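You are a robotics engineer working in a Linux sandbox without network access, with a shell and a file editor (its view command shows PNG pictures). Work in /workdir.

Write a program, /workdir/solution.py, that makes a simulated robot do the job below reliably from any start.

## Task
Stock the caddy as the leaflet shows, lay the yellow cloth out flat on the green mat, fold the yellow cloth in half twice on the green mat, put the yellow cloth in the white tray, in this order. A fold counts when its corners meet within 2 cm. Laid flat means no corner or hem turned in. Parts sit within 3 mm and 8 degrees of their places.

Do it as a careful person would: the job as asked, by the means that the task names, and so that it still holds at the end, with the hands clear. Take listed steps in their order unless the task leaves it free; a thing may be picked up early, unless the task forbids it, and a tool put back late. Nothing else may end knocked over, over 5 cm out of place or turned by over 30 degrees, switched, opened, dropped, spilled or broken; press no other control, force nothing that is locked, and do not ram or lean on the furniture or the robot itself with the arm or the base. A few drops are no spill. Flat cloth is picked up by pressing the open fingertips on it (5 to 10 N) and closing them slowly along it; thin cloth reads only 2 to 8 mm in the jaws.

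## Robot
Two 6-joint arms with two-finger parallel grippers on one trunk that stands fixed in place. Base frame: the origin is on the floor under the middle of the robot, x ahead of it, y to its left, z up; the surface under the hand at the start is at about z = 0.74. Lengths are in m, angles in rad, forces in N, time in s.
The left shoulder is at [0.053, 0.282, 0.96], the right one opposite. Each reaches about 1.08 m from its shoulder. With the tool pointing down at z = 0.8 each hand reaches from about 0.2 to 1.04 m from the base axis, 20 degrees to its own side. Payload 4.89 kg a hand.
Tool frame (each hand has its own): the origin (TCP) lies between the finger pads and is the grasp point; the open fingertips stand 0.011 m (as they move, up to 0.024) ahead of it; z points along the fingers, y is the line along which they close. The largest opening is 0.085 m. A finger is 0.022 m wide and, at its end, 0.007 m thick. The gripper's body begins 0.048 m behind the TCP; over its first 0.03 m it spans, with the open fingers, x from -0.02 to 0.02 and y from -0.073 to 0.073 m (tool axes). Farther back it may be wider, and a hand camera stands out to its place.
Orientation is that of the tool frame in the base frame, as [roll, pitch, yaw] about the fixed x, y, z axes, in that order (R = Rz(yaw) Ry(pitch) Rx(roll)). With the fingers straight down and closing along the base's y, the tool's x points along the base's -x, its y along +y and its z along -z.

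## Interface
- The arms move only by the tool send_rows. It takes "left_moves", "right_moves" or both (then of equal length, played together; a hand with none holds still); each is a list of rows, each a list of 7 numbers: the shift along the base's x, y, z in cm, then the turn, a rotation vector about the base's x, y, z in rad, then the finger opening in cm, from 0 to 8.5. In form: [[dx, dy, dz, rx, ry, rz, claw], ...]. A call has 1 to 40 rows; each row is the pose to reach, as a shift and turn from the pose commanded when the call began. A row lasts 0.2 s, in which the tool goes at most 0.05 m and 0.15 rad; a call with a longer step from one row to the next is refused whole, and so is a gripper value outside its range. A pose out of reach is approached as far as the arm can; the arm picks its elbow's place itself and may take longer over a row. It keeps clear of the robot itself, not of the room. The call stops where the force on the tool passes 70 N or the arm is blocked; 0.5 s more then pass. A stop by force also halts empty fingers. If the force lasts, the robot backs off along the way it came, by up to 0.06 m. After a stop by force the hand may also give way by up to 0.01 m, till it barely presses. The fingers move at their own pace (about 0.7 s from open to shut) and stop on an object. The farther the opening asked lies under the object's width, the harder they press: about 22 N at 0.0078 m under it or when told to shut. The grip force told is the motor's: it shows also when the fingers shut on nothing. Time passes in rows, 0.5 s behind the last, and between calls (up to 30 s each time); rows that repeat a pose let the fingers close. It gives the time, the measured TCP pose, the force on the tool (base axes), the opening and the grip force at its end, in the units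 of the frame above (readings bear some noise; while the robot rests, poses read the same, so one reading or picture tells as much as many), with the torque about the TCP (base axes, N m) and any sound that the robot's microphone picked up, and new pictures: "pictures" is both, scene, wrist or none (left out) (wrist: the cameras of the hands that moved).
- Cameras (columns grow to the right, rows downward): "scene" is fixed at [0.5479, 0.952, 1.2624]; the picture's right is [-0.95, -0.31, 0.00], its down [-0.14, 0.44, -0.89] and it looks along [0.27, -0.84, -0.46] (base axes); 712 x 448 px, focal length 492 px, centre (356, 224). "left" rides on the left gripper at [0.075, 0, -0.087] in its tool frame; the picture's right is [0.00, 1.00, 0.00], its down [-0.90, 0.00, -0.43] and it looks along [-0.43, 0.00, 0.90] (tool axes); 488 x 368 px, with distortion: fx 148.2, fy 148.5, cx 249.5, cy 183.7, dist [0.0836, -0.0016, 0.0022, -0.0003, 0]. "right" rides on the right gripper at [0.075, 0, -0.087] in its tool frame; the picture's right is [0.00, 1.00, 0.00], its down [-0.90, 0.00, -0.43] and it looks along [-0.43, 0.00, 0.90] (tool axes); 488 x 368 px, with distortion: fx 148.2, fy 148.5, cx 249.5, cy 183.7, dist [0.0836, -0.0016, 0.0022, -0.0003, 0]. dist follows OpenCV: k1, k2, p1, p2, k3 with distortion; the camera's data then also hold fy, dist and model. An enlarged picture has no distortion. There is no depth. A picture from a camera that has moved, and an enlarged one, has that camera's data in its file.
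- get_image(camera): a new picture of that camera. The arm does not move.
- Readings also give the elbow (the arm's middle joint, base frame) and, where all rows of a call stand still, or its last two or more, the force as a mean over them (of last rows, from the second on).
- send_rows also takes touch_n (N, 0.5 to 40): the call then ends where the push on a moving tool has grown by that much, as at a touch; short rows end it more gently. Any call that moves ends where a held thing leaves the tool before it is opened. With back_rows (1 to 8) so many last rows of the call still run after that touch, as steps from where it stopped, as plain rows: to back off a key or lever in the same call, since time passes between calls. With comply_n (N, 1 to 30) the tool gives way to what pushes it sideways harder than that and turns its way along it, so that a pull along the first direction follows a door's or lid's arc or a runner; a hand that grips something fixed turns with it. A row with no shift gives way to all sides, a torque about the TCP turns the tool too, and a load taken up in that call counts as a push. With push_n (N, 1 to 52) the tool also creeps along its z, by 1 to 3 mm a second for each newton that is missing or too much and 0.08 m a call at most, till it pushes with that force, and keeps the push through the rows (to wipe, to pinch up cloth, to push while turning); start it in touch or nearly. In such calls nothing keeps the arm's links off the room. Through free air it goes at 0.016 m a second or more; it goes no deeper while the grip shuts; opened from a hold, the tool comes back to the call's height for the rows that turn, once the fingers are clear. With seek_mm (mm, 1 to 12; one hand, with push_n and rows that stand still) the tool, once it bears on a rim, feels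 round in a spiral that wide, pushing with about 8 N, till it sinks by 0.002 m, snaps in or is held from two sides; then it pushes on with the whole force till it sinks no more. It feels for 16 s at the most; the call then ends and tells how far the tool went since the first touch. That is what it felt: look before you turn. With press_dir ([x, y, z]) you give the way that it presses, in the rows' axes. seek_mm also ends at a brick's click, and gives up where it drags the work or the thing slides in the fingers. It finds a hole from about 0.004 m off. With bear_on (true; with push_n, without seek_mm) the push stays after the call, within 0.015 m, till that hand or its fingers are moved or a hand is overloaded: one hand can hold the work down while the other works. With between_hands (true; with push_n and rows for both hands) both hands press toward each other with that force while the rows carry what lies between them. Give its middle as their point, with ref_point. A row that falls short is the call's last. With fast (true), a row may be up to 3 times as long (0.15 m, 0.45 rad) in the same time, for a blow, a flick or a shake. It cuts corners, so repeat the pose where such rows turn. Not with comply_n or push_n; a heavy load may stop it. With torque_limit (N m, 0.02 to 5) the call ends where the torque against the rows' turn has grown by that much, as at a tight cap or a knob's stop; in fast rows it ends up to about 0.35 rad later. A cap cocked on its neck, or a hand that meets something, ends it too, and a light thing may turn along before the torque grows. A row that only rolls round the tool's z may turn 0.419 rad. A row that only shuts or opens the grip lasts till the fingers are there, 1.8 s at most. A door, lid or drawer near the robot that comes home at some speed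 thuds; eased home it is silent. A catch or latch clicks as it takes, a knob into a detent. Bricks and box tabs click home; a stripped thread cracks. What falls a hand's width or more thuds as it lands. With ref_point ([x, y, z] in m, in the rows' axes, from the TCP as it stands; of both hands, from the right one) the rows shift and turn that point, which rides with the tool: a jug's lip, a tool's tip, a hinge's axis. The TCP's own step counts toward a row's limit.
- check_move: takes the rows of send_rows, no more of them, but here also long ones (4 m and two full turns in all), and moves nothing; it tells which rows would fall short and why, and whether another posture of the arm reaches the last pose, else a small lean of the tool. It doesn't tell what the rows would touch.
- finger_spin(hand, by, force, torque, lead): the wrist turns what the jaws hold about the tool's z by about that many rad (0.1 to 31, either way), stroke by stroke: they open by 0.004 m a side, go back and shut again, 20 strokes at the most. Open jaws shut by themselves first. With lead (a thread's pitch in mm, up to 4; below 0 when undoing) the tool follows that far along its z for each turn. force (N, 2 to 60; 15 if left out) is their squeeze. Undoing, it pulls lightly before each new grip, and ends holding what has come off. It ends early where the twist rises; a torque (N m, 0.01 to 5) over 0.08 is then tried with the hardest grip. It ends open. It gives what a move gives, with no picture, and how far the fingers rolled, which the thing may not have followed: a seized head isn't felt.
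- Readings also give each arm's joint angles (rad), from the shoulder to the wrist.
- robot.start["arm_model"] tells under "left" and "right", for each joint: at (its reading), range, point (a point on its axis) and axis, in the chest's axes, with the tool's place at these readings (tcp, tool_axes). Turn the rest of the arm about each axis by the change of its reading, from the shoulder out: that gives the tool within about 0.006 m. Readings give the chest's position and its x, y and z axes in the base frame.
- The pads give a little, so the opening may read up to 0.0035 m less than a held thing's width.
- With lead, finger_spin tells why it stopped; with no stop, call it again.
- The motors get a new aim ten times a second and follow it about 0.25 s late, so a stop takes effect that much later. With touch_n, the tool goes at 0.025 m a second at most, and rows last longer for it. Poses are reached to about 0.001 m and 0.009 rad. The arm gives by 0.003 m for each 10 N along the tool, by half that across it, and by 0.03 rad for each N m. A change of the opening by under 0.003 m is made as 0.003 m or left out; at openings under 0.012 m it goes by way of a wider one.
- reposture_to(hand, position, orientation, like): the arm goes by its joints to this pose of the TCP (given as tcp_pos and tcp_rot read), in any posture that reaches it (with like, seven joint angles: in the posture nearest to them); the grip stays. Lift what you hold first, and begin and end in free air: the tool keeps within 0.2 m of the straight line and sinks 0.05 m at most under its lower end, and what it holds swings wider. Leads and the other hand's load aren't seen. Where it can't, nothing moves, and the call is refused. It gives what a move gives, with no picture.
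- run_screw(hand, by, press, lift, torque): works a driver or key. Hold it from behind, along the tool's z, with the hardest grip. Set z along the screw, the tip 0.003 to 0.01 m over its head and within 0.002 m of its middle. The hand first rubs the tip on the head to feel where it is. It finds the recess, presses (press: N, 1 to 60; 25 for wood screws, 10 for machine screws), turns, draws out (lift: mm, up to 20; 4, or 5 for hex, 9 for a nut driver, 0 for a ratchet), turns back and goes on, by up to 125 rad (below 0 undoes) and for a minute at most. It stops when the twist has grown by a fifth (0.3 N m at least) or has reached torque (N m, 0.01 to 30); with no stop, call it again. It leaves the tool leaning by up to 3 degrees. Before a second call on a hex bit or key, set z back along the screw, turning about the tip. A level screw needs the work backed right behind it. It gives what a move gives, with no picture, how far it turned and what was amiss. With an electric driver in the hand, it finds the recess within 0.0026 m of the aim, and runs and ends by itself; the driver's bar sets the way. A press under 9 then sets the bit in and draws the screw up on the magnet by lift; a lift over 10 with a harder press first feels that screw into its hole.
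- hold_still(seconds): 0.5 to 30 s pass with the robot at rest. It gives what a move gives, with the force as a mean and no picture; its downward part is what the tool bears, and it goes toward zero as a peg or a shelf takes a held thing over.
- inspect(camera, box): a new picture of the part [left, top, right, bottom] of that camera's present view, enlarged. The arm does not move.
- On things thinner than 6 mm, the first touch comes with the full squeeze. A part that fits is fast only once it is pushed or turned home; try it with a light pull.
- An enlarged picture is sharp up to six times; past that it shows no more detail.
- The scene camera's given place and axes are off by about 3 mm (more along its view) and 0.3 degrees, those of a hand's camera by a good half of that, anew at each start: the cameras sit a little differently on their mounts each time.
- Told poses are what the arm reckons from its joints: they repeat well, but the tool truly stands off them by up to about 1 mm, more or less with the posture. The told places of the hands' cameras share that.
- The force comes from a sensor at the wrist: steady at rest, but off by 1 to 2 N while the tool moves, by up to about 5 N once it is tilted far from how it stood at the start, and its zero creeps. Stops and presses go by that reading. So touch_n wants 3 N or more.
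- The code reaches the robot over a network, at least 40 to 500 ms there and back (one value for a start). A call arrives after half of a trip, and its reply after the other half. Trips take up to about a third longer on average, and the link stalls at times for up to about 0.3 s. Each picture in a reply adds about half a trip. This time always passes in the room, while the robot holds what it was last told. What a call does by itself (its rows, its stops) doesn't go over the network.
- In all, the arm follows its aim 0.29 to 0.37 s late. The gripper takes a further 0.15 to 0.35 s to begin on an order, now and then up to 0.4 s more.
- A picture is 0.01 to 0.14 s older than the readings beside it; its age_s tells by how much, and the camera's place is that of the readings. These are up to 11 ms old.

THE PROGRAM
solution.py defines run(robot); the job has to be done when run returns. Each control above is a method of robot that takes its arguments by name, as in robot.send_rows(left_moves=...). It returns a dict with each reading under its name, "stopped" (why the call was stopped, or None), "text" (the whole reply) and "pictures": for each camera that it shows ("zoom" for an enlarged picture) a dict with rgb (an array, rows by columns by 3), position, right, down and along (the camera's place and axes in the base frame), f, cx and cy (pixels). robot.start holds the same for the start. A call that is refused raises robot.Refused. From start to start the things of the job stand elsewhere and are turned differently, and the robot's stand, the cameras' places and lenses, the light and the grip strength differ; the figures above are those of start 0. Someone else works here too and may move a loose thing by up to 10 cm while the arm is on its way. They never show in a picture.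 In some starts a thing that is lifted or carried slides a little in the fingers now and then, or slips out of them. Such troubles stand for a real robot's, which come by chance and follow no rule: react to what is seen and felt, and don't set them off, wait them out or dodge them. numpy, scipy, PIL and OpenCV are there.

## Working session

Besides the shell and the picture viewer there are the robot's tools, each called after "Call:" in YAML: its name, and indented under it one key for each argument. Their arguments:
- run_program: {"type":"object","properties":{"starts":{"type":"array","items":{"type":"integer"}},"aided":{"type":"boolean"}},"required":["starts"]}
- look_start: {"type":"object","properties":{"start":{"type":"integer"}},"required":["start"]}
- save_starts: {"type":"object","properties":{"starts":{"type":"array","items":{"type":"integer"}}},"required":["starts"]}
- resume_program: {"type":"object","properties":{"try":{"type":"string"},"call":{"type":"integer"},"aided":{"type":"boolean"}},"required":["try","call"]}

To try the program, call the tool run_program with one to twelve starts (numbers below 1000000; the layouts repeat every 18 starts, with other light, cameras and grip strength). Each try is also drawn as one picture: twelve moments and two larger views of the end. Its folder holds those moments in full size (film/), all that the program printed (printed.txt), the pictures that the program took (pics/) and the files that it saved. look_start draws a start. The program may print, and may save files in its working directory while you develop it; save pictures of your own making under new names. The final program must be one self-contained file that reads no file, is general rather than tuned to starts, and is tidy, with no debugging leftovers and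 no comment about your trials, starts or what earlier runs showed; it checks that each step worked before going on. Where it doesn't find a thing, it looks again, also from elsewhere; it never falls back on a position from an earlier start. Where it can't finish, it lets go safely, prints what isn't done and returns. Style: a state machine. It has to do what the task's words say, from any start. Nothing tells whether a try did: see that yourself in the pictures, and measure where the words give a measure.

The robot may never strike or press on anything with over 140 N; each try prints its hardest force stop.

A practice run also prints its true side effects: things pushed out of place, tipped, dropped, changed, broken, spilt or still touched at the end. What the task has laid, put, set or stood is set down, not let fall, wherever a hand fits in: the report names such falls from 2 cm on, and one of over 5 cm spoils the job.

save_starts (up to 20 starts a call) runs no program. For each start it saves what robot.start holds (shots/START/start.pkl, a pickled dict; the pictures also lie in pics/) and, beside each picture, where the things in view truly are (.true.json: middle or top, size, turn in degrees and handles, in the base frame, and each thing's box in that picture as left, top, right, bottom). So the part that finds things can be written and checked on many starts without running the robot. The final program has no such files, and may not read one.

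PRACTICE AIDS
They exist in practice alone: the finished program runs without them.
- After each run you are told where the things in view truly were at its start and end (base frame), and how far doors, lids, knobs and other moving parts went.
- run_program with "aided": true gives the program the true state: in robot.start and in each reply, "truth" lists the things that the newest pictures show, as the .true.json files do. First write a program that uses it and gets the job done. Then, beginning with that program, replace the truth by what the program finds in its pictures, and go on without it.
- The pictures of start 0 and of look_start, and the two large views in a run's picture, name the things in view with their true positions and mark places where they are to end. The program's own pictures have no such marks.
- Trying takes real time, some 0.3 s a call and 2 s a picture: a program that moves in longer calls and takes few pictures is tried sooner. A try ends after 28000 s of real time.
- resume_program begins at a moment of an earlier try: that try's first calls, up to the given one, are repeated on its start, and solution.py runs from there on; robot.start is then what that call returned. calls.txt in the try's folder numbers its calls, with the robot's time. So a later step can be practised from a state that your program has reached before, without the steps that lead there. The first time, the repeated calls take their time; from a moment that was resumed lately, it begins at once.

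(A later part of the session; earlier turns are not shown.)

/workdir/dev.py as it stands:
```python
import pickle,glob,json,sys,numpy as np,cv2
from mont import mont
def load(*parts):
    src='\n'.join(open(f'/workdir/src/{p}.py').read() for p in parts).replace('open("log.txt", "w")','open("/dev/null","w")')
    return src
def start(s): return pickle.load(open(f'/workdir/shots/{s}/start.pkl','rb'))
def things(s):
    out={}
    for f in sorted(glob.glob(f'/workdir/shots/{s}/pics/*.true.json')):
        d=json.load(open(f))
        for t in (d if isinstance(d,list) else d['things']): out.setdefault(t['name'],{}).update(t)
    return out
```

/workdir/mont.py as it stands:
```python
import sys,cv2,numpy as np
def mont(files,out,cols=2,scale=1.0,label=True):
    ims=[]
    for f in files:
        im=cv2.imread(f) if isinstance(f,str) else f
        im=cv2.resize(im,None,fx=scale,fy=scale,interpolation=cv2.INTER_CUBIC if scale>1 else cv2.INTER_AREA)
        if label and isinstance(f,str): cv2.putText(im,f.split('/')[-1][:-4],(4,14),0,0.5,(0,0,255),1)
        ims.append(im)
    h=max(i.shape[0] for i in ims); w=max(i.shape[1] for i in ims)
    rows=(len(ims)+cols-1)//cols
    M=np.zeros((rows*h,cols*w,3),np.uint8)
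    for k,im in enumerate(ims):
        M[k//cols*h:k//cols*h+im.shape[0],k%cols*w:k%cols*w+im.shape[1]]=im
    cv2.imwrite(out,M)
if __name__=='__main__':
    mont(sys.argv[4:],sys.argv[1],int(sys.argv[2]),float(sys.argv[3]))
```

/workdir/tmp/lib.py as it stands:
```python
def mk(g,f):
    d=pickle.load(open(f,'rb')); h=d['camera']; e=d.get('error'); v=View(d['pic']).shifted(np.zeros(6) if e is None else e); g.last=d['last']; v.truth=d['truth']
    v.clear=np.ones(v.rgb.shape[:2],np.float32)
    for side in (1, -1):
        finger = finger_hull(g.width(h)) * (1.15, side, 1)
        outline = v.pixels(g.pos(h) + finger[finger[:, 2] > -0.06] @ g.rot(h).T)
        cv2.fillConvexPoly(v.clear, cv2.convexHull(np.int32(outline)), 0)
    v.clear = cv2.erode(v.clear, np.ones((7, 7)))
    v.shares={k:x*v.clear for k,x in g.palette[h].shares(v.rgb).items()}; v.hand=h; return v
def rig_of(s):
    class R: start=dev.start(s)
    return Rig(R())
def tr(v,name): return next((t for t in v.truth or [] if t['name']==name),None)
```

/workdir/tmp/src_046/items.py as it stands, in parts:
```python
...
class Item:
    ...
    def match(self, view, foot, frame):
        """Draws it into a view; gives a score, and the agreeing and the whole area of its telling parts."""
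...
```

View /workdir/tmp/m.png

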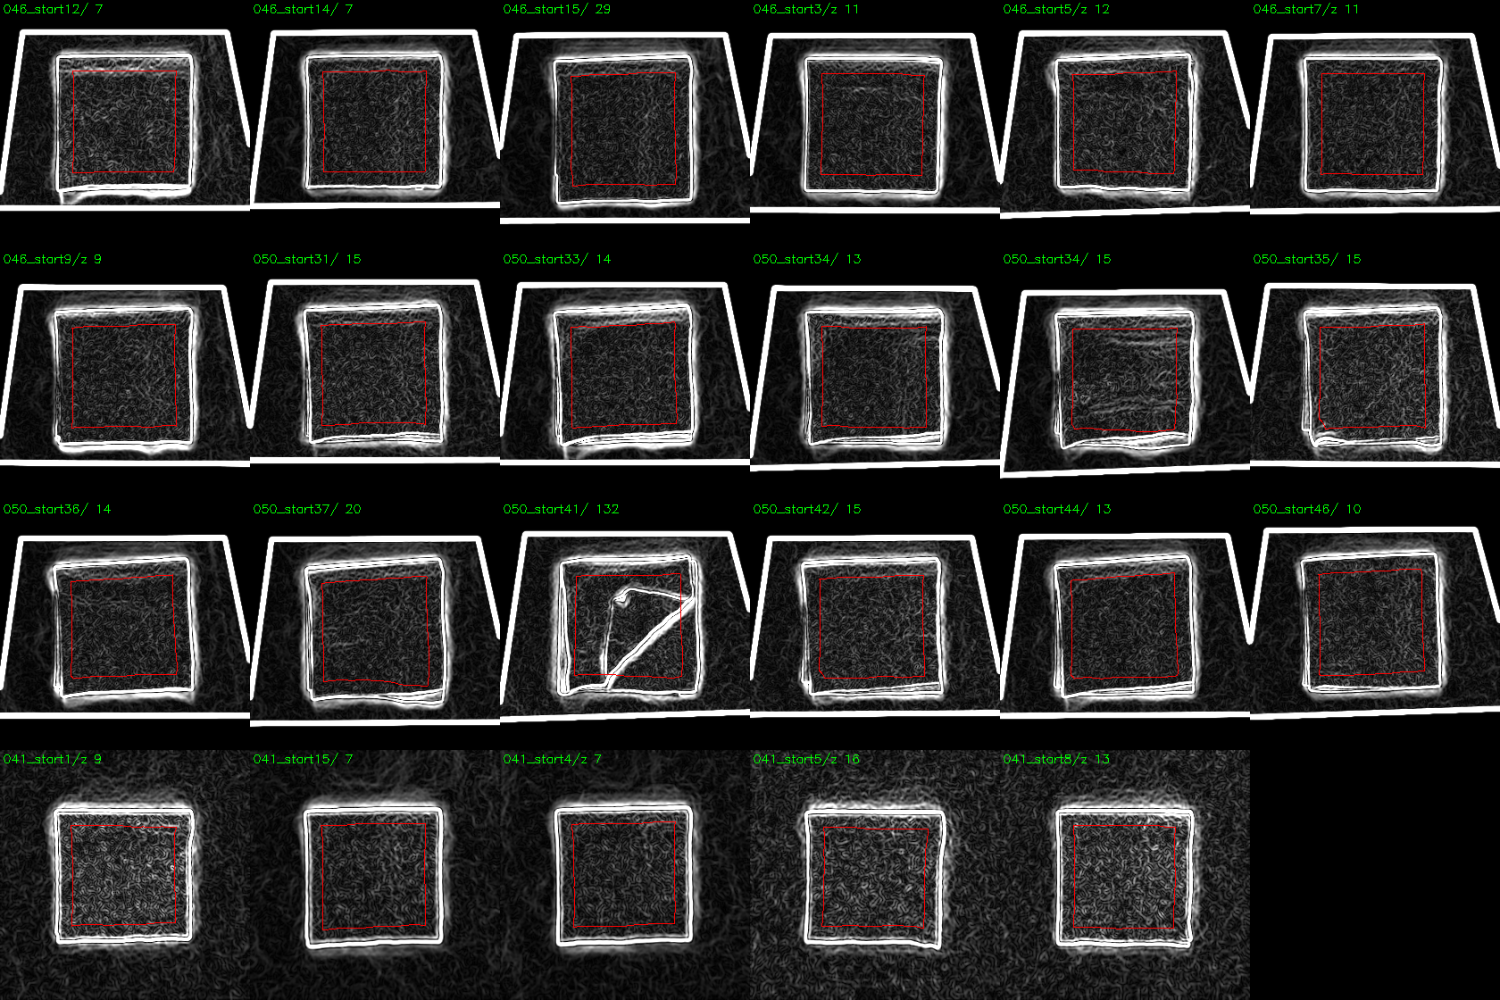

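```bash
cd /workdir && python3 tmp/inner.py 046,050,041 tray; cat > tmp/swing.py <<'EOF'
import sys; sys.path.insert(0,'.')
import dev,numpy as np,math
H=lambda a:np.array([math.cos(a),math.sin(a)])
B=lambda v:math.atan2(v[1],v[0])
for s in range(18):
    T=dev.things(s); t=T['white tray']; m=np.array(T['green mat']['top'])[:2]; edge=m[0]-0.225
    p=np.array(t.get('middle') or t.get('top') or t.get('centre'))[:2]; yaw=[v for k,v in t.items() if 'turn' in k][0]; yaw=math.radians((yaw+45)%90-45)
    spot=np.array([edge+0.125+0.018,m[1]-0.04-0.02]); diag=yaw-math.pi/4; corner=p-0.156*H(diag); app=B(corner-spot)
    aim=diag+np.clip(0.5*(diag-app),0,0.35); W=corner-0.15*H(aim)
    print(s,'tray',p.round(3),'yaw %d'%math.degrees(yaw),'mat',m.round(2),'corner-edge %.3f'%(corner[0]-edge),'corner-spot',(corner-spot).round(3),'app-diag %d'%math.degrees(app-diag),'W-edge %.3f'%(W[0]-edge),'W-spot',(W-spot).round(3))
EOF
python3 tmp/swing.py; grep -h "SHEET" runs/050_start4{2,4,6}/log.txt | tail -9
```

```text
046_start12/z204_tray.pkl          gap  13 0.026 0.026 0.026 med 0.0082 [153. 150.]
046_start14/z239_tray.pkl          gap  15 0.029 0.024 0.024 med 0.0071 [153. 150.]
046_start3/z337_tray.pkl           gap   9 0.038 0.038 0.038 med 0.0112 [155. 151.]
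046_start5/z347_tray.pkl           gap  10 0.054 0.051 0.040 med 0.0102 [148. 151.]
046_start7/z233_tray.pkl           gap  16 0.033 0.032 0.031 med 0.0096 [148. 148.]
046_start9/z236_tray.pkl           gap  24 0.057 0.052 0.052 med 0.0075 [154. 154.]
050_start31/z238_tray.pkl          gap  20 0.024 0.024 0.024 med 0.0073 [150. 156.]
050_start33/z249_tray.pkl          gap  19 0.028 0.027 0.027 med 0.0090 [149. 156.]
050_start34/z245_tray.pkl          gap  18 0.019 0.019 0.018 med 0.0058 [150. 159.]
050_start34/z445_tray.pkl          gap  17 0.024 0.022 0.022 med 0.0063 [151. 164.]
050_start35/z237_tray.pkl          gap  18 0.020 0.020 0.020 med 0.0066 [154. 152.]
050_start41/z254_tray.pkl          gap 137 0.135 0.135 0.135 med 0.0108 [157. 162.]
050_start42/z216_tray.pkl          gap  39 0.160 0.156 0.128 med 0.0094 [161. 170.]
050_start44/z232_tray.pkl          gap  19 0.030 0.024 0.024 med 0.0072 [152. 155.]
050_start46/z229_tray.pkl          gap   9 0.042 0.042 0.042 med 0.0106 [149. 152.]
041_start1/z353_tray.pkl           gap   8 0.025 0.025 0.025 med 0.0068 [149. 148.]
041_start15/z341_tray.pkl          gap   7 0.049 0.027 0.026 med 0.0080 [149. 156.]
041_start4/z340_tray.pkl           gap  10 0.029 0.028 0.028 med 0.0096 [147. 153.]
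041_start5/z491_tray.pkl           gap  19 0.034 0.034 0.034 med 0.0094 [154. 150.]
041_start8/z347_tray.pkl           gap  12 0.029 0.029 0.027 med 0.0083 [157. 153.]
SHEET Sheet([ 0.865 -0.023] L[296. 298. 295. 293.] a[95, 103, 91, 92] g[2.  3.1 2.5 1. ] r0.6)
SHEET Sheet([ 0.771 -0.004] L[148. 289. 148. 288.] a[85, 95, 100, 95] g[0.4 3.8 5.8 2.8] r1.3)
SHEET Sheet([ 0.848 -0.005] L[154. 150. 150. 147.] a[124, 87, 88, 89] g[8.6 0.5 1.5 1.1] r0.5)
SHEET Sheet([ 0.813 -0.061] L[294. 294. 295. 293.] a[91, 91, 95, 83] g[1.6 3.1 5.6 1.8] r0.8)
SHEET Sheet([ 0.725 -0.049] L[147. 297. 146. 295.] a[85, 92, 90, 89] g[1.2 2.7 2.2 2. ] r0.5)
SHEET Sheet([ 0.802 -0.048] L[156. 153. 150. 145.] a[122, 94, 87, 94] g[8.3 2.6 2.6 0.9] r0.3)
SHEET Sheet([ 0.864 -0.072] L[295. 298. 298. 296.] a[94, 95, 91, 89] g[1.5 4.5 2.1 1.1] r1.0)
SHEET Sheet([ 0.77  -0.057] L[146. 293. 148. 288.] a[86, 95, 99, 95] g[0.8 2.5 8.2 3.3] r1.0)
SHEET Sheet([ 0.842 -0.054] L[153. 151. 149. 150.] a[99, 92, 88, 93] g[7.5 2.1 2.4 2.5] r0.3)Traceback (most recent call last):
  File "/workdir/tmp/swing.py", line 7, in <module>
    p=np.array(t.get('middle') or t.get('top') or t.get('centre'))[:2]; yaw=[v for k,v in t.items() if 'turn' in k][0]; yaw=math.radians((yaw+45)%90-45)
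                                                                            ~~~~~~~~~~~~~~~~~~~~~~~~~~~~~~~~~~~~~~~^^^
IndexError: list index out of range
```

View /workdir/tmp/m.png

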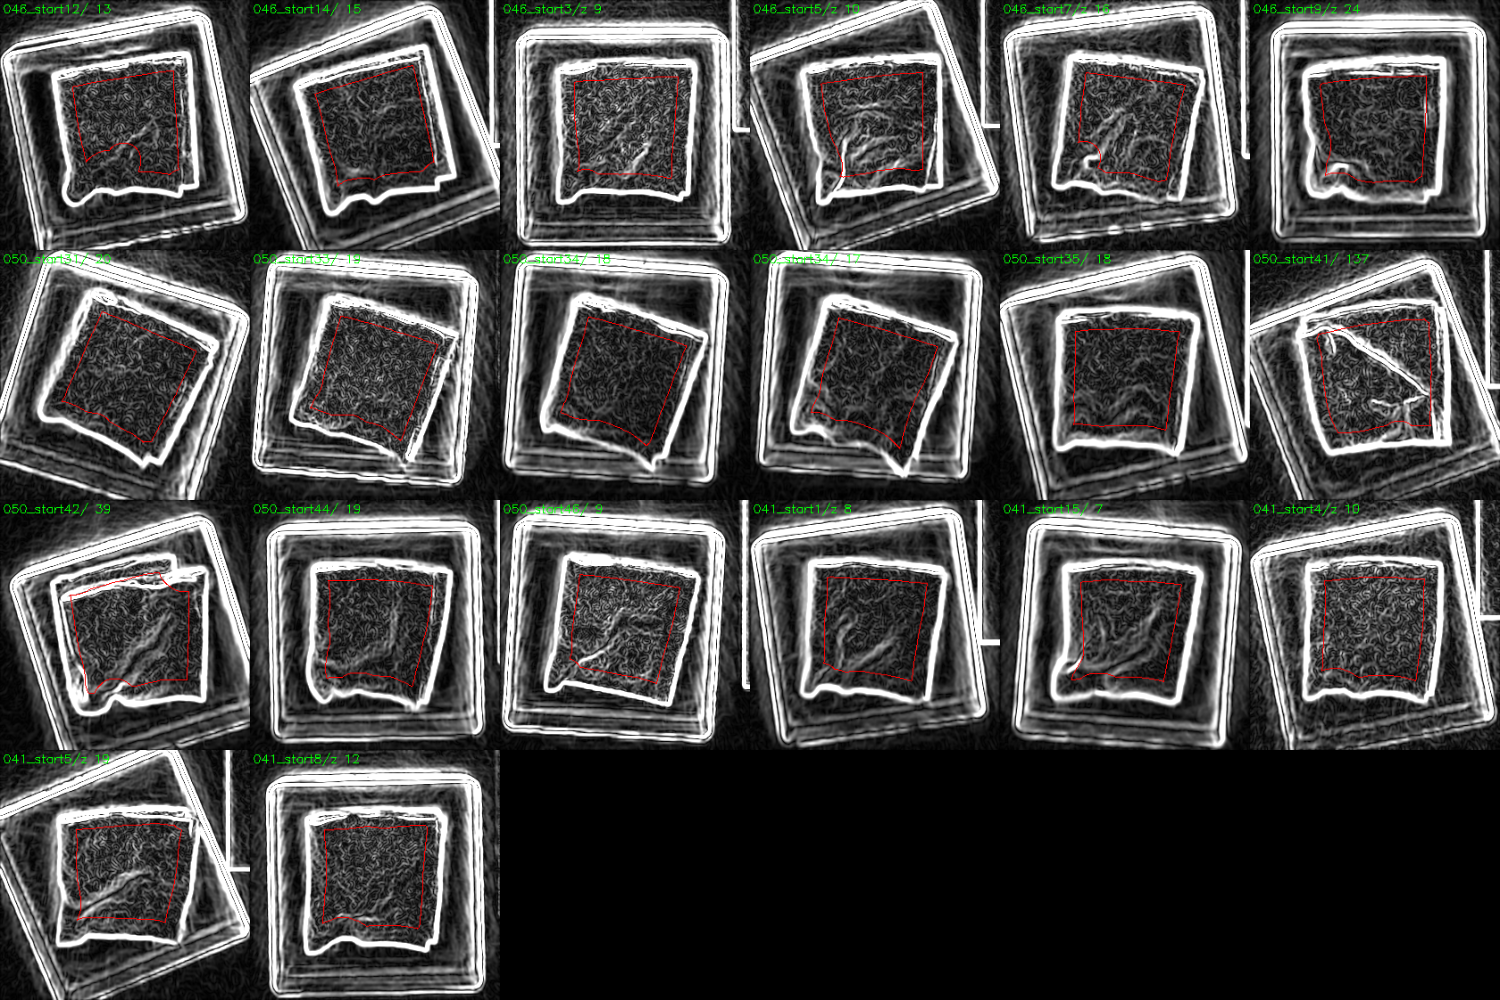

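```bash
cd /workdir && python3 -c "
import dev; print(dev.things(2)['white tray'])" && sed -i "s/if 'turn' in k\]/if 'yaw' in k or 'turn' in k]/; s/edge+0.125+0.018,m\[1\]-0.04-0.02/edge+0.132+0.018,m[1]+0.015-0.075+0.018/" tmp/swing.py && python3 tmp/swing.py
```

```text
{'name': 'white tray', 'top': [1.053, -0.322, 0.744], 'size': [0.21, 0.21], 'yaw': -55.0}
0 tray [ 0.999 -0.338] yaw 20 mat [ 0.82 -0.02] corner-edge 0.263 corner-spot [ 0.113 -0.21 ] app-diag -36 W-edge 0.114 W-spot [-0.036 -0.193]Traceback (most recent call last):
  File "/workdir/tmp/swing.py", line 6, in <module>
    T=dev.things(s); t=T['white tray']; m=np.array(T['green mat']['top'])[:2]; edge=m[0]-0.225
                                                   ~^^^^^^^^^^^^^
KeyError: 'green mat'
```

```bash
cd /workdir && python3 - <<'EOF'
import re
s=open('tmp/swing.py').read()
s=s.replace("m=np.array(T['green mat']['top'])[:2]","cd=[v for k,v in T.items() if 'caddy' in k][0]; m=np.array(cd.get('middle') or cd.get('top') or cd.get('centre'))[:2]+(-0.07,-0.36)")
s=s.replace("T=dev.things(s); t=T['white tray'];","T=dev.things(s)\n    if 'white tray' not in T: continue\n    t=T['white tray'];")
open('tmp/swing.py','w').write(s)
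EOF
python3 tmp/swing.py
```

```text
0 tray [ 0.999 -0.338] yaw 20 mat [ 0.82 -0.02] corner-edge 0.263 corner-spot [ 0.113 -0.21 ] app-diag -36 W-edge 0.114 W-spot [-0.036 -0.193]Traceback (most recent call last):
  File "/workdir/tmp/swing.py", line 8, in <module>
    t=T['white tray']; cd=[v for k,v in T.items() if 'caddy' in k][0]; m=np.array(cd.get('middle') or cd.get('top') or cd.get('centre'))[:2]+(-0.07,-0.36); edge=m[0]-0.225
                          ~~~~~~~~~~~~~~~~~~~~~~~~~~~~~~~~~~~~~~~~^^^
IndexError: list index out of range
```

```bash
cd /workdir && grep -h "^BENCH" runs/0{41,46,50}_start*/log.txt | head -2; for d in runs/0{41,44,46,50}_start*; do s=${d##*start}; echo "$((s%18)) $(grep -m1 '^BENCH' $d/log.txt | cut -d'{' -f1) $(grep -m1 '^TRAY' $d/log.txt | cut -d'{' -f1)"; done | grep TRAY | sort -n -u -k1,1 > tmp/layouts.txt; cat tmp/layouts.txt
```

```text
BENCH [ 0.8675 -0.0205] 0.6435 {'name': 'green mat', 'top': [0.87, -0.02, 0.742], 'size': [0.37, 0.38], 'yaw': -90.0}
BENCH [ 0.869  -0.0695] 0.643 {'name': 'green mat', 'top': [0.87, -0.07, 0.742], 'size': [0.37, 0.38], 'yaw': -90.0}
0 BENCH [ 0.8215 -0.0195] 0.599  TRAY 0.9496 [ 1.0004 -0.3366] 0.3346 
1 BENCH [ 0.8675 -0.0205] 0.6435  TRAY 0.862 [ 1.0623 -0.3285] 0.1346 
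2 BENCH [ 0.821 -0.021] 0.596  TRAY 0.9358 [ 1.0523 -0.3222] 0.6146 
3 BENCH [ 0.8195 -0.0685] 0.595  TRAY 0.8567 [ 1.0059 -0.3794] 0.0346 
4 BENCH [ 0.8205 -0.0685] 0.5955  TRAY 0.9423 [ 1.0143 -0.3766] 0.1946 
5 BENCH [ 0.8685 -0.0695] 0.644  TRAY 0.9275 [ 1.0876 -0.3674] 0.3946 
6 BENCH [ 0.868 -0.022] 0.6435  TRAY 0.9958 [ 1.0248 -0.3682] 0.2946 
7 BENCH [ 0.8695 -0.0205] 0.6445  TRAY 0.9768 [ 1.0044 -0.342 ] 0.1146 
8 BENCH [ 0.8215 -0.068 ] 0.597  TRAY 0.8311 [ 0.9575 -0.3965] 0.0146 
9 BENCH [0.869  0.0285] 0.6445  TRAY 0.7091 [ 1.0562 -0.3064] 0.0346 
10 BENCH [ 0.869  -0.0695] 0.643  TRAY 0.9817 [ 0.9825 -0.3991] -0.0254 
11 BENCH [ 0.819 -0.019] 0.5945  TRAY 0.5048 [ 0.9748 -0.3614] -0.2854 
12 BENCH [ 0.818  -0.0195] 0.5925  TRAY 0.8898 [ 0.9893 -0.3611] 0.1946 
13 BENCH [0.8685 0.03  ] 0.6445  TRAY 0.9891 [ 1.0014 -0.3191] -0.3054 
14 BENCH [ 0.8175 -0.0685] 0.592  TRAY 0.9281 [ 0.9883 -0.3866] 0.3746 
15 BENCH [ 0.8225 -0.0205] 0.5975  TRAY 0.6601 [ 0.9743 -0.3574] -0.0854 
16 BENCH [ 0.869 -0.07 ] 0.644  TRAY 0.9506 [ 0.9979 -0.4148] -0.0654 
17 BENCH [ 0.818  -0.0185] 0.592  TRAY 0.8355 [ 0.9463 -0.3457] 0.2346 
```

```bash
cd /workdir && python3 tmp/tow.py 046,050; cat > tmp/swing.py <<'EOF'
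import re,numpy as np,math,sys
H=lambda a:np.array([math.cos(a),math.sin(a)])
B=lambda v:math.atan2(v[1],v[0])
U=lambda v:v/np.linalg.norm(v)
def sim(spot,marks,L):
    behind=H(math.pi/4); marks=[spot+0.02*U(U(marks[0]-spot)-behind)]+marks; here=spot; tr=spot+L*behind; out=[]
    for m in marks:
        for p in np.linspace(here,m,40)[1:]:
            a=U(p-tr); tr=p-L*a
        here=m; out.append(B(a))
    return out,here-0.085*a
for l in open('tmp/layouts.txt'):
    n=[float(x) for x in re.findall(r'-?\d+\.?\d*',l)]; s,mx,my,edge,_,tx,ty,yaw=n; p=np.array([tx,ty])
    spot=np.array([edge+0.132+0.015,my+0.015-0.075+0.015]); diag=yaw-math.pi/4; D=H(diag); N=H(diag-np.clip(yaw,0,0.2))
    corner=p-0.156*D; app=B(corner-spot)
    old=[p-0.19*D,p-0.15*D,p-0.06*D,p,p+0.055*N,p+0.078*N]
    r=[]
    for L in (0.1,0.13):
        o,c=sim(spot,old,L); r.append('L%.2f at corner %d mid %d end %d off %s'%(L,math.degrees(o[2]-diag),math.degrees(o[4]-diag),math.degrees(o[-1]-diag),((c-p)*1000).round()))
    aim=diag+np.clip(0.5*(diag-app),0,0.35); W=corner-0.13*H(aim); N=H(diag-0.12)
    new=[W,corner,p-0.06*D,p,p+0.055*N,p+0.078*N]
    o,c=sim(spot,new,0.12); r.append('| W-edge %.3f turn %d corner %d mid %d end %d off %s'%(W[0]-edge,math.degrees(aim-B(W-spot)),math.degrees(o[2]-diag),math.degrees(o[4]-diag),math.degrees(o[-1]-diag),((c-p)*1000).round()))
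    print(int(s),'yaw %d app %d'%(math.degrees(yaw),math.degrees(app-diag)),*r)
EOF
python3 tmp/swing.py
```

```text
046_start12  tray [ 992. -363.] yaw 11.0 approach-diag -30 heading-diag -6 offset [2. 3.]
046_start14  tray [ 988. -386.] yaw 21.0 approach-diag -46 heading-diag -8 offset [-4. -1.]
046_start3   tray [1003. -382.] yaw 0.0 approach-diag -2 heading-diag 1 offset [-2.  5.]
046_start5   tray [1047. -385.] yaw 19.0 approach-diag -40 heading-diag -15 offset [7. 4.]
046_start7   tray [1007. -346.] yaw 7.0 approach-diag -30 heading-diag -17 offset [13.  6.]
046_start9   tray [1018. -312.] yaw 0.0 approach-diag -17 heading-diag -1 offset [ 6. -4.]
050_start31  tray [1002. -316.] yaw -17.0 approach-diag 13 heading-diag -9 offset [-1. 10.]
050_start33  tray [ 974. -360.] yaw -5.0 approach-diag -5 heading-diag -15 offset [13. 11.]
050_start34  tray [ 998. -416.] yaw -4.0 approach-diag -15 heading-diag -16 offset [17.  9.]
050_start34  tray [ 998. -416.] yaw -4.0 approach-diag -16 heading-diag -15 offset [22.  6.]
050_start35  tray [ 947. -345.] yaw 13.0 approach-diag -43 heading-diag -17 offset [ 5. -0.]
050_start41  tray [1053. -383.] yaw 21.0 approach-diag -42 heading-diag -22 offset [-8.  4.]
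050_start42  tray [1028. -371.] yaw 17.0 approach-diag -44 heading-diag -6 offset [-15. -13.]
050_start44  tray [ 958. -396.] yaw 1.0 approach-diag -20 heading-diag -10 offset [6. 1.]
050_start46  tray [ 978. -405.] yaw -3.0 approach-diag -20 heading-diag -8 offset [ 7. 11.]
0 yaw 19 app -34 L0.10 at corner -33 mid -7 end -9 off [-7.  2.] L0.13 at corner -41 mid -13 end -12 off [-4.  6.] | W-edge 0.132 turn 86 corner -22 mid -6 end -6 off [-6.  3.]
1 yaw 7 app -11 L0.10 at corner -17 mid -4 end -6 off [-7.  3.] L0.13 at corner -26 mid -8 end -8 off [-5.  5.] | W-edge 0.184 turn 38 corner -19 mid -5 end -6 off [-6.  4.]
2 yaw 35 app -46 L0.10 at corner -39 mid -9 end -10 off [-7.  1.] L0.13 at corner -47 mid -16 end -13 off [-5.  6.] | W-edge 0.175 turn 94 corner -23 mid -6 end -6 off [-7.  2.]
3 yaw 1 app -3 L0.10 at corner -12 mid -2 end -2 off [-4.  5.] L0.13 at corner -21 mid -6 end -4 off [-2.  8.] | W-edge 0.199 turn 13 corner -18 mid -5 end -5 off [-6.  4.]
4 yaw 11 app -17 L0.10 at corner -21 mid -4 end -8 off [-8.  2.] L0.13 at corner -30 mid -9 end -10 off [-6.  4.] | W-edge 0.172 turn 53 corner -20 mid -5 end -6 off [-6.  4.]
5 yaw 22 app -29 L0.10 at corner -29 mid -6 end -9 off [-8.  1.] L0.13 at corner -37 mid -12 end -11 off [-5.  5.] | W-edge 0.171 turn 74 corner -20 mid -5 end -6 off [-7.  3.]
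6 yaw 16 app -38 L0.10 at corner -35 mid -8 end -9 off [-7.  3.] L0.13 at corner -42 mid -14 end -12 off [-4.  6.] | W-edge 0.115 turn 90 corner -21 mid -6 end -6 off [-6.  4.]
7 yaw 6 app -24 L0.10 at corner -28 mid -6 end -6 off [-5.  5.] L0.13 at corner -36 mid -11 end -9 off [-2.  8.] | W-edge 0.121 turn 75 corner -23 mid -6 end -6 off [-5.  5.]
8 yaw 0 app -15 L0.10 at corner -21 mid -4 end -2 off [-3.  7.] L0.13 at corner -29 mid -9 end -5 off [ 0. 10.] | W-edge 0.144 turn 55 corner -21 mid -5 end -6 off [-5.  5.]
9 yaw 1 app -7 L0.10 at corner -13 mid -3 end -2 off [-4.  5.] L0.13 at corner -20 mid -6 end -4 off [-2.  8.] | W-edge 0.197 turn 24 corner -16 mid -4 end -5 off [-6.  4.]
10 yaw -1 app -17 L0.10 at corner -23 mid -5 end -2 off [-2.  8.] L0.13 at corner -31 mid -10 end -5 off [ 1. 11.] | W-edge 0.129 turn 62 corner -22 mid -6 end -6 off [-5.  5.]
11 yaw -16 app 15 L0.10 at corner 2 mid 0 end 0 off [-4.  6.] L0.13 at corner -4 mid -1 end 0 off [-2.  7.] | W-edge 0.243 turn -35 corner -7 mid -2 end -4 off [-6.  5.]
12 yaw 11 app -26 L0.10 at corner -26 mid -6 end -8 off [-7.  2.] L0.13 at corner -33 mid -11 end -11 off [-5.  5.] | W-edge 0.146 turn 69 corner -19 mid -5 end -6 off [-6.  4.]
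13 yaw -17 app 12 L0.10 at corner 0 mid 0 end 0 off [-3.  6.] L0.13 at corner -7 mid -2 end -1 off [-2.  7.] | W-edge 0.225 turn -29 corner -9 mid -2 end -4 off [-6.  5.]
14 yaw 21 app -39 L0.10 at corner -36 mid -8 end -10 off [-7.  2.] L0.13 at corner -45 mid -15 end -13 off [-4.  6.] | W-edge 0.124 turn 92 corner -23 mid -6 end -6 off [-6.  3.]
15 yaw -4 app -3 L0.10 at corner -11 mid -2 end -1 off [-3.  7.] L0.13 at corner -19 mid -6 end -3 off [-1.  8.] | W-edge 0.190 turn 12 corner -17 mid -4 end -5 off [-5.  5.]
16 yaw -3 app -11 L0.10 at corner -17 mid -4 end -1 off [-3.  7.] L0.13 at corner -25 mid -8 end -4 off [1. 9.] | W-edge 0.156 turn 41 corner -18 mid -5 end -6 off [-5.  5.]
17 yaw 13 app -38 L0.10 at corner -36 mid -8 end -10 off [-6.  3.] L0.13 at corner -44 mid -14 end -13 off [-3.  7.] | W-edge 0.094 turn 94 corner -25 mid -7 end -6 off [-5.  4.]
```

```bash
cd /workdir && grep "^TOWGRIP\|^SHALLOW" runs/0{41,46,50}_start*/log.txt | sed 's/runs.//; s/.log.txt//' | paste -sd' ' ; grep "^OVER\|^EDGE {'left.*right" runs/0{46,50}_start*/log.txt | sed 's/runs.//; s/.log.txt//' | paste - - | cut -c1-150; python3 tmp/fa.py 050 31,33,34,35,36,37,41,42,44,46; grep -h -A1 "^RES fold1" runs/0{46,50}_start*/log.txt | grep SHEET
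```

```text
041_start1:TOWGRIP 0.0037 0.44 041_start15:TOWGRIP 0.0045 0.2 041_start4:TOWGRIP 0.004 0.38 041_start5:TOWGRIP 0.0043 0.64 041_start8:TOWGRIP 0.0047 0.14 046_start12:TOWGRIP 0.0045 0.28 046_start14:TOWGRIP 0.0052 0.32 046_start3:TOWGRIP 0.0032 0.34 046_start5:TOWGRIP 0.005 0.64 046_start7:TOWGRIP 0.0038 0.34 046_start9:TOWGRIP 0.0043 0.42 050_start31:SHALLOW 050_start31:TOWGRIP 0.0036 0.24 050_start33:SHALLOW 050_start33:TOWGRIP 0.0031 0.18 050_start34:SHALLOW 050_start34:TOWGRIP 0.0036 0.3 050_start34:SHALLOW 050_start34:TOWGRIP 0.0036 0.3 050_start35:SHALLOW 050_start35:TOWGRIP 0.0035 0.12 050_start36:TOWGRIP 0.0065 0.36 050_start41:SHALLOW 050_start41:TOWGRIP 0.0036 0.68 050_start42:TOWGRIP 0.0036 0.48 050_start44:TOWGRIP 0.0036 0.16 050_start46:TOWGRIP 0.0052 0.24
046_start12:OVER [0.0187 0.0237]	046_start12:EDGE {'left': 0.0025, 'right': 0.0027} 1.1 0.0
046_start14:OVER [0.0226 0.0165]	046_start14:EDGE {'left': 0.0028, 'right': 0.0024} 1.1 0.0
046_start15:OVER [0.0195 0.0172]	046_start15:EDGE {'left': 0.0024, 'right': 0.0024} 1.1 0.0
046_start2:OVER [0.0083 0.0217]	046_start3:OVER [0.0202 0.0175]
046_start3:EDGE {'left': 0.0024, 'right': 0.0024} 1.1 0.0	046_start5:OVER [0.0199 0.0186]
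046_start5:EDGE {'left': 0.0023, 'right': 0.0023} 1.1 0.0	046_start7:OVER [0.0185 0.0188]
046_start7:EDGE {'left': 0.0026, 'right': 0.0026} 1.1 0.0	046_start9:OVER [0.019  0.0181]
046_start9:EDGE {'left': 0.0023, 'right': 0.0023} 1.1 0.0	050_start31:OVER [0.0209 0.0188]
050_start31:EDGE {'left': 0.0024, 'right': 0.0024} 1.1 0.0	050_start33:OVER [0.0198 0.0178]
050_start33:EDGE {'left': 0.0027, 'right': 0.0027} 1.1 0.0	050_start34:OVER [0.0205 0.0159]
050_start34:EDGE {'left': 0.0023, 'right': 0.0023} 1.1 0.0	050_start34:OVER [0.0199 0.0157]
050_start34:EDGE {'left': 0.0023, 'right': 0.0023} 1.1 0.0	050_start35:OVER [0.0223 0.0225]
050_start35:EDGE {'left': 0.0024, 'right': 0.0032} 1.1 0.0	050_start36:OVER [0.0184 0.017 ]
050_start36:EDGE {'left': 0.0028, 'right': 0.0025} 1.1 0.0	050_start37:OVER [0.0145 0.013 ]
050_start37:EDGE {'left': 0.0029, 'right': 0.0029} 1.1 0.0	050_start41:OVER [0.0206 0.0163]
050_start41:EDGE {'left': 0.0022, 'right': 0.0025} 1.1 0.0	050_start42:OVER [0.017  0.0151]
050_start42:EDGE {'left': 0.0024, 'right': 0.0096} 1.1 0.0	050_start44:OVER [0.0212 0.0179]
050_start44:EDGE {'left': 0.0023, 'right': 0.0023} 1.1 0.0	050_start46:OVER [0.0206 0.0152]
050_start46:EDGE {'left': 0.0024, 'right': 0.0108} 1.1 0.0	
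31 len296 tofar150 drift0.6 len287 tofar139 drift1.3 | top-bottom near [-4.  2.  1.] far [-14.  -9.   9.] ['0.0024', '0.0024'] SPAN F 0.2723
33 len297 tofar149 drift0.9 len298 tofar149 drift0.8 | top-bottom near [-9.  3.  4.] far [-6.  1.  1.] ['0.0024', '0.0024'] SPAN F 0.278
34 len296 tofar147 drift0.4 len294 tofar146 drift0.5 | top-bottom near [-4.  5.  1.] far [-5.  2.  1.] ['0.0023', '0.0023'] SPAN F 0.2801
34 len298 tofar148 drift0.5 len297 tofar146 drift0.8 | top-bottom near [-4.  2.  0.] far [-5. -1.  2.] ['0.0023', '0.0023'] SPAN F 0.2805
35 len296 tofar146 drift0.2 len295 tofar146 drift0.0 | top-bottom near [-4.  3.  2.] far [-4. -2.  2.] ['0.0019', '0.0024'] SPAN F 0.2726
36 len296 tofar150 drift-0.4 len297 tofar148 drift-0.3 | top-bottom near [-3.  0.  7.] far [-1.  2.  2.] ['0.0025', '0.0025'] SPAN F 0.2738
37 len297 tofar145 drift-0.4 len298 tofar143 drift0.7 | top-bottom near [-2.  2.  1.] far [-3.  0.  2.] ['0.0023', '0.0023'] SPAN F 0.2817
41 len294 tofar148 drift1.1 len296 tofar151 drift-0.5 | top-bottom near [-20.  14.  -2.] far [-14.  16.   0.] ['0.0025', '0.0025'] SPAN F 0.2761
42 len295 tofar148 drift-0.1 len295 tofar147 drift0.0 | top-bottom near [-11.   5.  -4.] far [-2. -2.  5.] ['0.0024', '0.0024'] SPAN F 0.2785
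44 len294 tofar146 drift0.5 len295 tofar145 drift0.5 | top-bottom near [-7.  7.  1.] far [-4. -1.  2.] ['0.0023', '0.0023'] SPAN F 0.2781
46 len298 tofar147 drift0.1 len298 tofar148 drift0.5 | top-bottom near [-1. -1.  1.] far [-1. -2.  2.] ['0.0024', '0.0024'] SPAN F 0.2804
SHEET Sheet([0.719 0.001] L[148. 292. 145. 299.] a[87, 85, 96, 97] g[0.8 0.7 3.5 5.3] r0.7)
SHEET Sheet([ 0.72  -0.049] L[148. 299. 148. 293.] a[83, 94, 91, 91] g[2.8 2.9 3.1 2.3] r0.5)
SHEET Sheet([ 0.724 -0.002] L[149. 297. 146. 294.] a[83, 90, 93, 88] g[1.4 2.9 3.8 1.6] r0.6)
SHEET Sheet([0.723 0.003] L[146. 308. 152. 304.] a[85, 87, 123, 97] g[ 1.8  3.7 20.6  7.4] r4.7)
SHEET Sheet([0.724 0.001] L[158. 283. 145. 296.] a[80, 100, 101, 91] g[ 1.6 11.2  4.3  5. ] r2.2)
SHEET Sheet([ 0.721 -0.052] L[149. 294. 146. 290.] a[88, 87, 86, 87] g[0.4 1.7 3.7 1.2] r0.6)
SHEET Sheet([ 0.769 -0.051] L[149. 294. 150. 293.] a[79, 90, 102, 101] g[2.1 2.6 7.5 5.1] r0.9)
SHEET Sheet([ 0.77  -0.005] L[149. 292. 148. 293.] a[84, 91, 95, 95] g[1.7 3.3 4.6 4. ] r0.7)
SHEET Sheet([0.773 0.05 ] L[149. 296. 147. 296.] a[80, 94, 97, 91] g[1.6 3.8 4.  3.9] r0.5)
SHEET Sheet([0.768 0.05 ] L[148. 294. 145. 292.] a[84, 93, 103, 94] g[0.4 2.8 5.7 3.3] r0.6)
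SHEET Sheet([ 0.722 -0.001] L[147. 296. 147. 295.] a[98, 91, 91, 90] g[5.8 3.7 3.9 2.5] r0.9)
SHEET Sheet([ 0.774 -0.051] L[149. 298. 148. 295.] a[82, 94, 90, 91] g[1.2 3.3 2.6 1.6] r0.5)
SHEET Sheet([ 0.774 -0.05 ] L[148. 299. 146. 294.] a[83, 91, 89, 93] g[0.8 2.  3.2 2.2] r1.0)
SHEET Sheet([ 0.718 -0.003] L[149. 295. 146. 294.] a[90, 95, 108, 113] g[1.4 4.8 6.3 9.4] r0.7)
SHEET Sheet([ 0.728 -0.002] L[146. 292. 145. 294.] a[82, 84, 96, 89] g[1.2 1.8 2.9 2.6] r0.6)
SHEET Sheet([0.782 0.003] L[149. 299. 150. 299.] a[81, 92, 91, 88] g[2.1 4.1 3.1 3.1] r0.5)
SHEET Sheet([ 0.775 -0.048] L[147. 309. 148. 296.] a[107, 139, 89, 91] g[ 4.3 15.4  3.8  3.1] r0.9)
SHEET Sheet([ 0.771 -0.004] L[148. 289. 148. 288.] a[85, 95, 100, 95] g[0.4 3.8 5.8 2.8] r1.3)
SHEET Sheet([ 0.725 -0.049] L[147. 297. 146. 295.] a[85, 92, 90, 89] g[1.2 2.7 2.2 2. ] r0.5)
SHEET Sheet([ 0.77  -0.057] L[146. 293. 148. 288.] a[86, 95, 99, 95] g[0.8 2.5 8.2 3.3] r1.0)
```

```bash
cd /workdir && for d in runs/0{46,50}_start*; do grep -A1 "^RES flat\|^RES wiped" $d/log.txt | grep -v '^--' | paste - - | python3 -c "
import sys,re
for l in sys.stdin:
    a,b=l.split('\t'); m=re.match(r'RES (\w+) (\[.*?\]) (\[\[.*\]\]) (.*)',a); c=eval(m[3])
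    print('${d#runs/}',m[1],m[2],[round((p[2]-0.742)*1000) for p in c],m[4],b[b.find('L['):].strip())
"; done
```

```text
046_start12 flat [293, 294, 296, 296, 413, 421] [7, 6, 1, 1] 1.0 0.749 L[293. 299. 297. 293.] a[78, 89, 93, 94] g[2.6 1.4 2.2 0.6] r0.6)
046_start14 flat [294, 294, 297, 299, 417, 420] [1, 1, 1, 1] 1.0 0.749 L[298. 299. 294. 296.] a[92, 89, 92, 87] g[1.6 1.8 4.6 1.6] r0.6)
046_start15 flat [297, 297, 297, 300, 421, 421] [1, 1, 1, 1] 1.0 0.746 L[296. 300. 296. 294.] a[90, 93, 87, 82] g[0.3 2.3 1.9 3.3] r0.8)
046_start15 flat [292, 293, 294, 299, 416, 417] [1, 1, 1, 1] 1.0 0.747 L[294. 298. 294. 295.] a[97, 88, 95, 87] g[1.5 3.7 4.7 0.6] r1.2)
046_start2 flat [294, 296, 297, 297, 417, 420] [1, 1, 1, 1] 1.0 0.746 L[295. 295. 292. 297.] a[99, 93, 93, 88] g[3.8 2.1 1.6 0.6] r0.8)
046_start3 flat [293, 294, 296, 297, 412, 422] [4, 1, 1, 3] 1.0 0.749 L[295. 296. 293. 297.] a[81, 87, 88, 90] g[1.  1.3 0.4 0.7] r0.8)
046_start5 flat [293, 295, 296, 298, 414, 421] [3, 1, 9, 1] 1.0 0.751 L[295. 296. 295. 299.] a[89, 90, 89, 93] g[1.2 3.5 0.3 1.5] r1.2)
046_start7 flat [292, 295, 296, 297, 416, 419] [1, 1, 2, 7] 1.0 0.749 L[295. 297. 294. 297.] a[90, 90, 97, 89] g[2.7 1.6 3.9 0.8] r0.6)
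046_start9 flat [296, 297, 298, 298, 419, 422] [1, 1, 1, 1] 1.0 0.747 L[296. 295. 295. 294.] a[91, 92, 89, 91] g[0.4 1.6 0.6 1. ] r0.5)
050_start31 flat [288, 288, 295, 296, 406, 419] [1, 9, 1, 1] 1.0 0.751 L[296. 297. 295. 294.] a[106, 93, 91, 89] g[6.6 2.9 2.3 0.5] r0.6)
050_start31 wiped [287, 287, 295, 296, 405, 419] [1, 9, 1, 1] 1.0 0.751 L[295. 296. 294. 294.] a[102, 93, 92, 87] g[7.5 2.6 2.2 0.8] r0.6)
050_start33 flat [293, 297, 298, 299, 419, 420] [1, 1, 2, 6] 1.0 0.748 L[295. 298. 295. 295.] a[88, 89, 92, 90] g[1.4 1.5 2.5 1.2] r0.7)
050_start34 flat [291, 294, 295, 297, 413, 420] [1, 1, 1, 1] 1.0 0.75 L[297. 298. 295. 296.] a[92, 93, 94, 89] g[1.9 3.  6.5 0.5] r0.6)
050_start34 wiped [294, 294, 296, 297, 418, 418] [1, 1, 1, 1] 1.0 0.749 L[297. 298. 295. 296.] a[92, 93, 89, 90] g[2.  2.3 3.3 0.3] r0.5)
050_start34 flat [297, 298, 298, 298, 419, 423] [1, 1, 1, 1] 1.0 0.748 L[298. 297. 297. 297.] a[95, 90, 91, 89] g[2.1 2.  0.5 0.3] r0.6)
050_start35 flat [295, 295, 296, 296, 417, 419] [1, 1, 4, 1] 1.0 0.748 L[298. 298. 296. 293.] a[94, 87, 95, 92] g[4.8 1.  1.8 1.3] r0.6)
050_start36 flat [294, 295, 296, 297, 417, 419] [3, 3, 1, 8] 1.0 0.75 L[290. 292. 292. 294.] a[83, 89, 95, 91] g[0.1 0.3 1.5 1.9] r0.5)
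050_start37 flat [297, 297, 298, 298, 420, 422] [1, 1, 1, 1] 1.0 0.746 L[299. 299. 298. 299.] a[95, 90, 91, 90] g[2.9 2.1 1.5 0.5] r0.5)
050_start41 flat [292, 294, 296, 298, 414, 421] [1, 1, 1, 1] 1.0 0.75 L[294. 296. 297. 294.] a[89, 87, 97, 87] g[1.1 2.2 6.6 1. ] r0.7)
050_start41 wiped [288, 294, 296, 298, 413, 418] [1, 1, 1, 1] 1.0 0.754 L[295. 295. 293. 294.] a[89, 91, 94, 89] g[1.2 3.3 6.2 0.4] r0.7)
050_start42 flat [293, 294, 295, 295, 415, 417] [1, 5, 1, 5] 1.0 0.748 L[296. 298. 295. 293.] a[95, 103, 91, 92] g[2.  3.1 2.5 1. ] r0.6)
050_start44 flat [293, 294, 295, 297, 414, 420] [1, 1, 1, 1] 1.0 0.749 L[294. 294. 295. 293.] a[91, 91, 95, 83] g[1.6 3.1 5.6 1.8] r0.8)
050_start46 flat [294, 297, 298, 298, 419, 420] [1, 2, 1, 1] 1.0 0.747 L[295. 298. 298. 296.] a[94, 95, 91, 89] g[1.5 4.5 2.1 1.1] r1.0)
```

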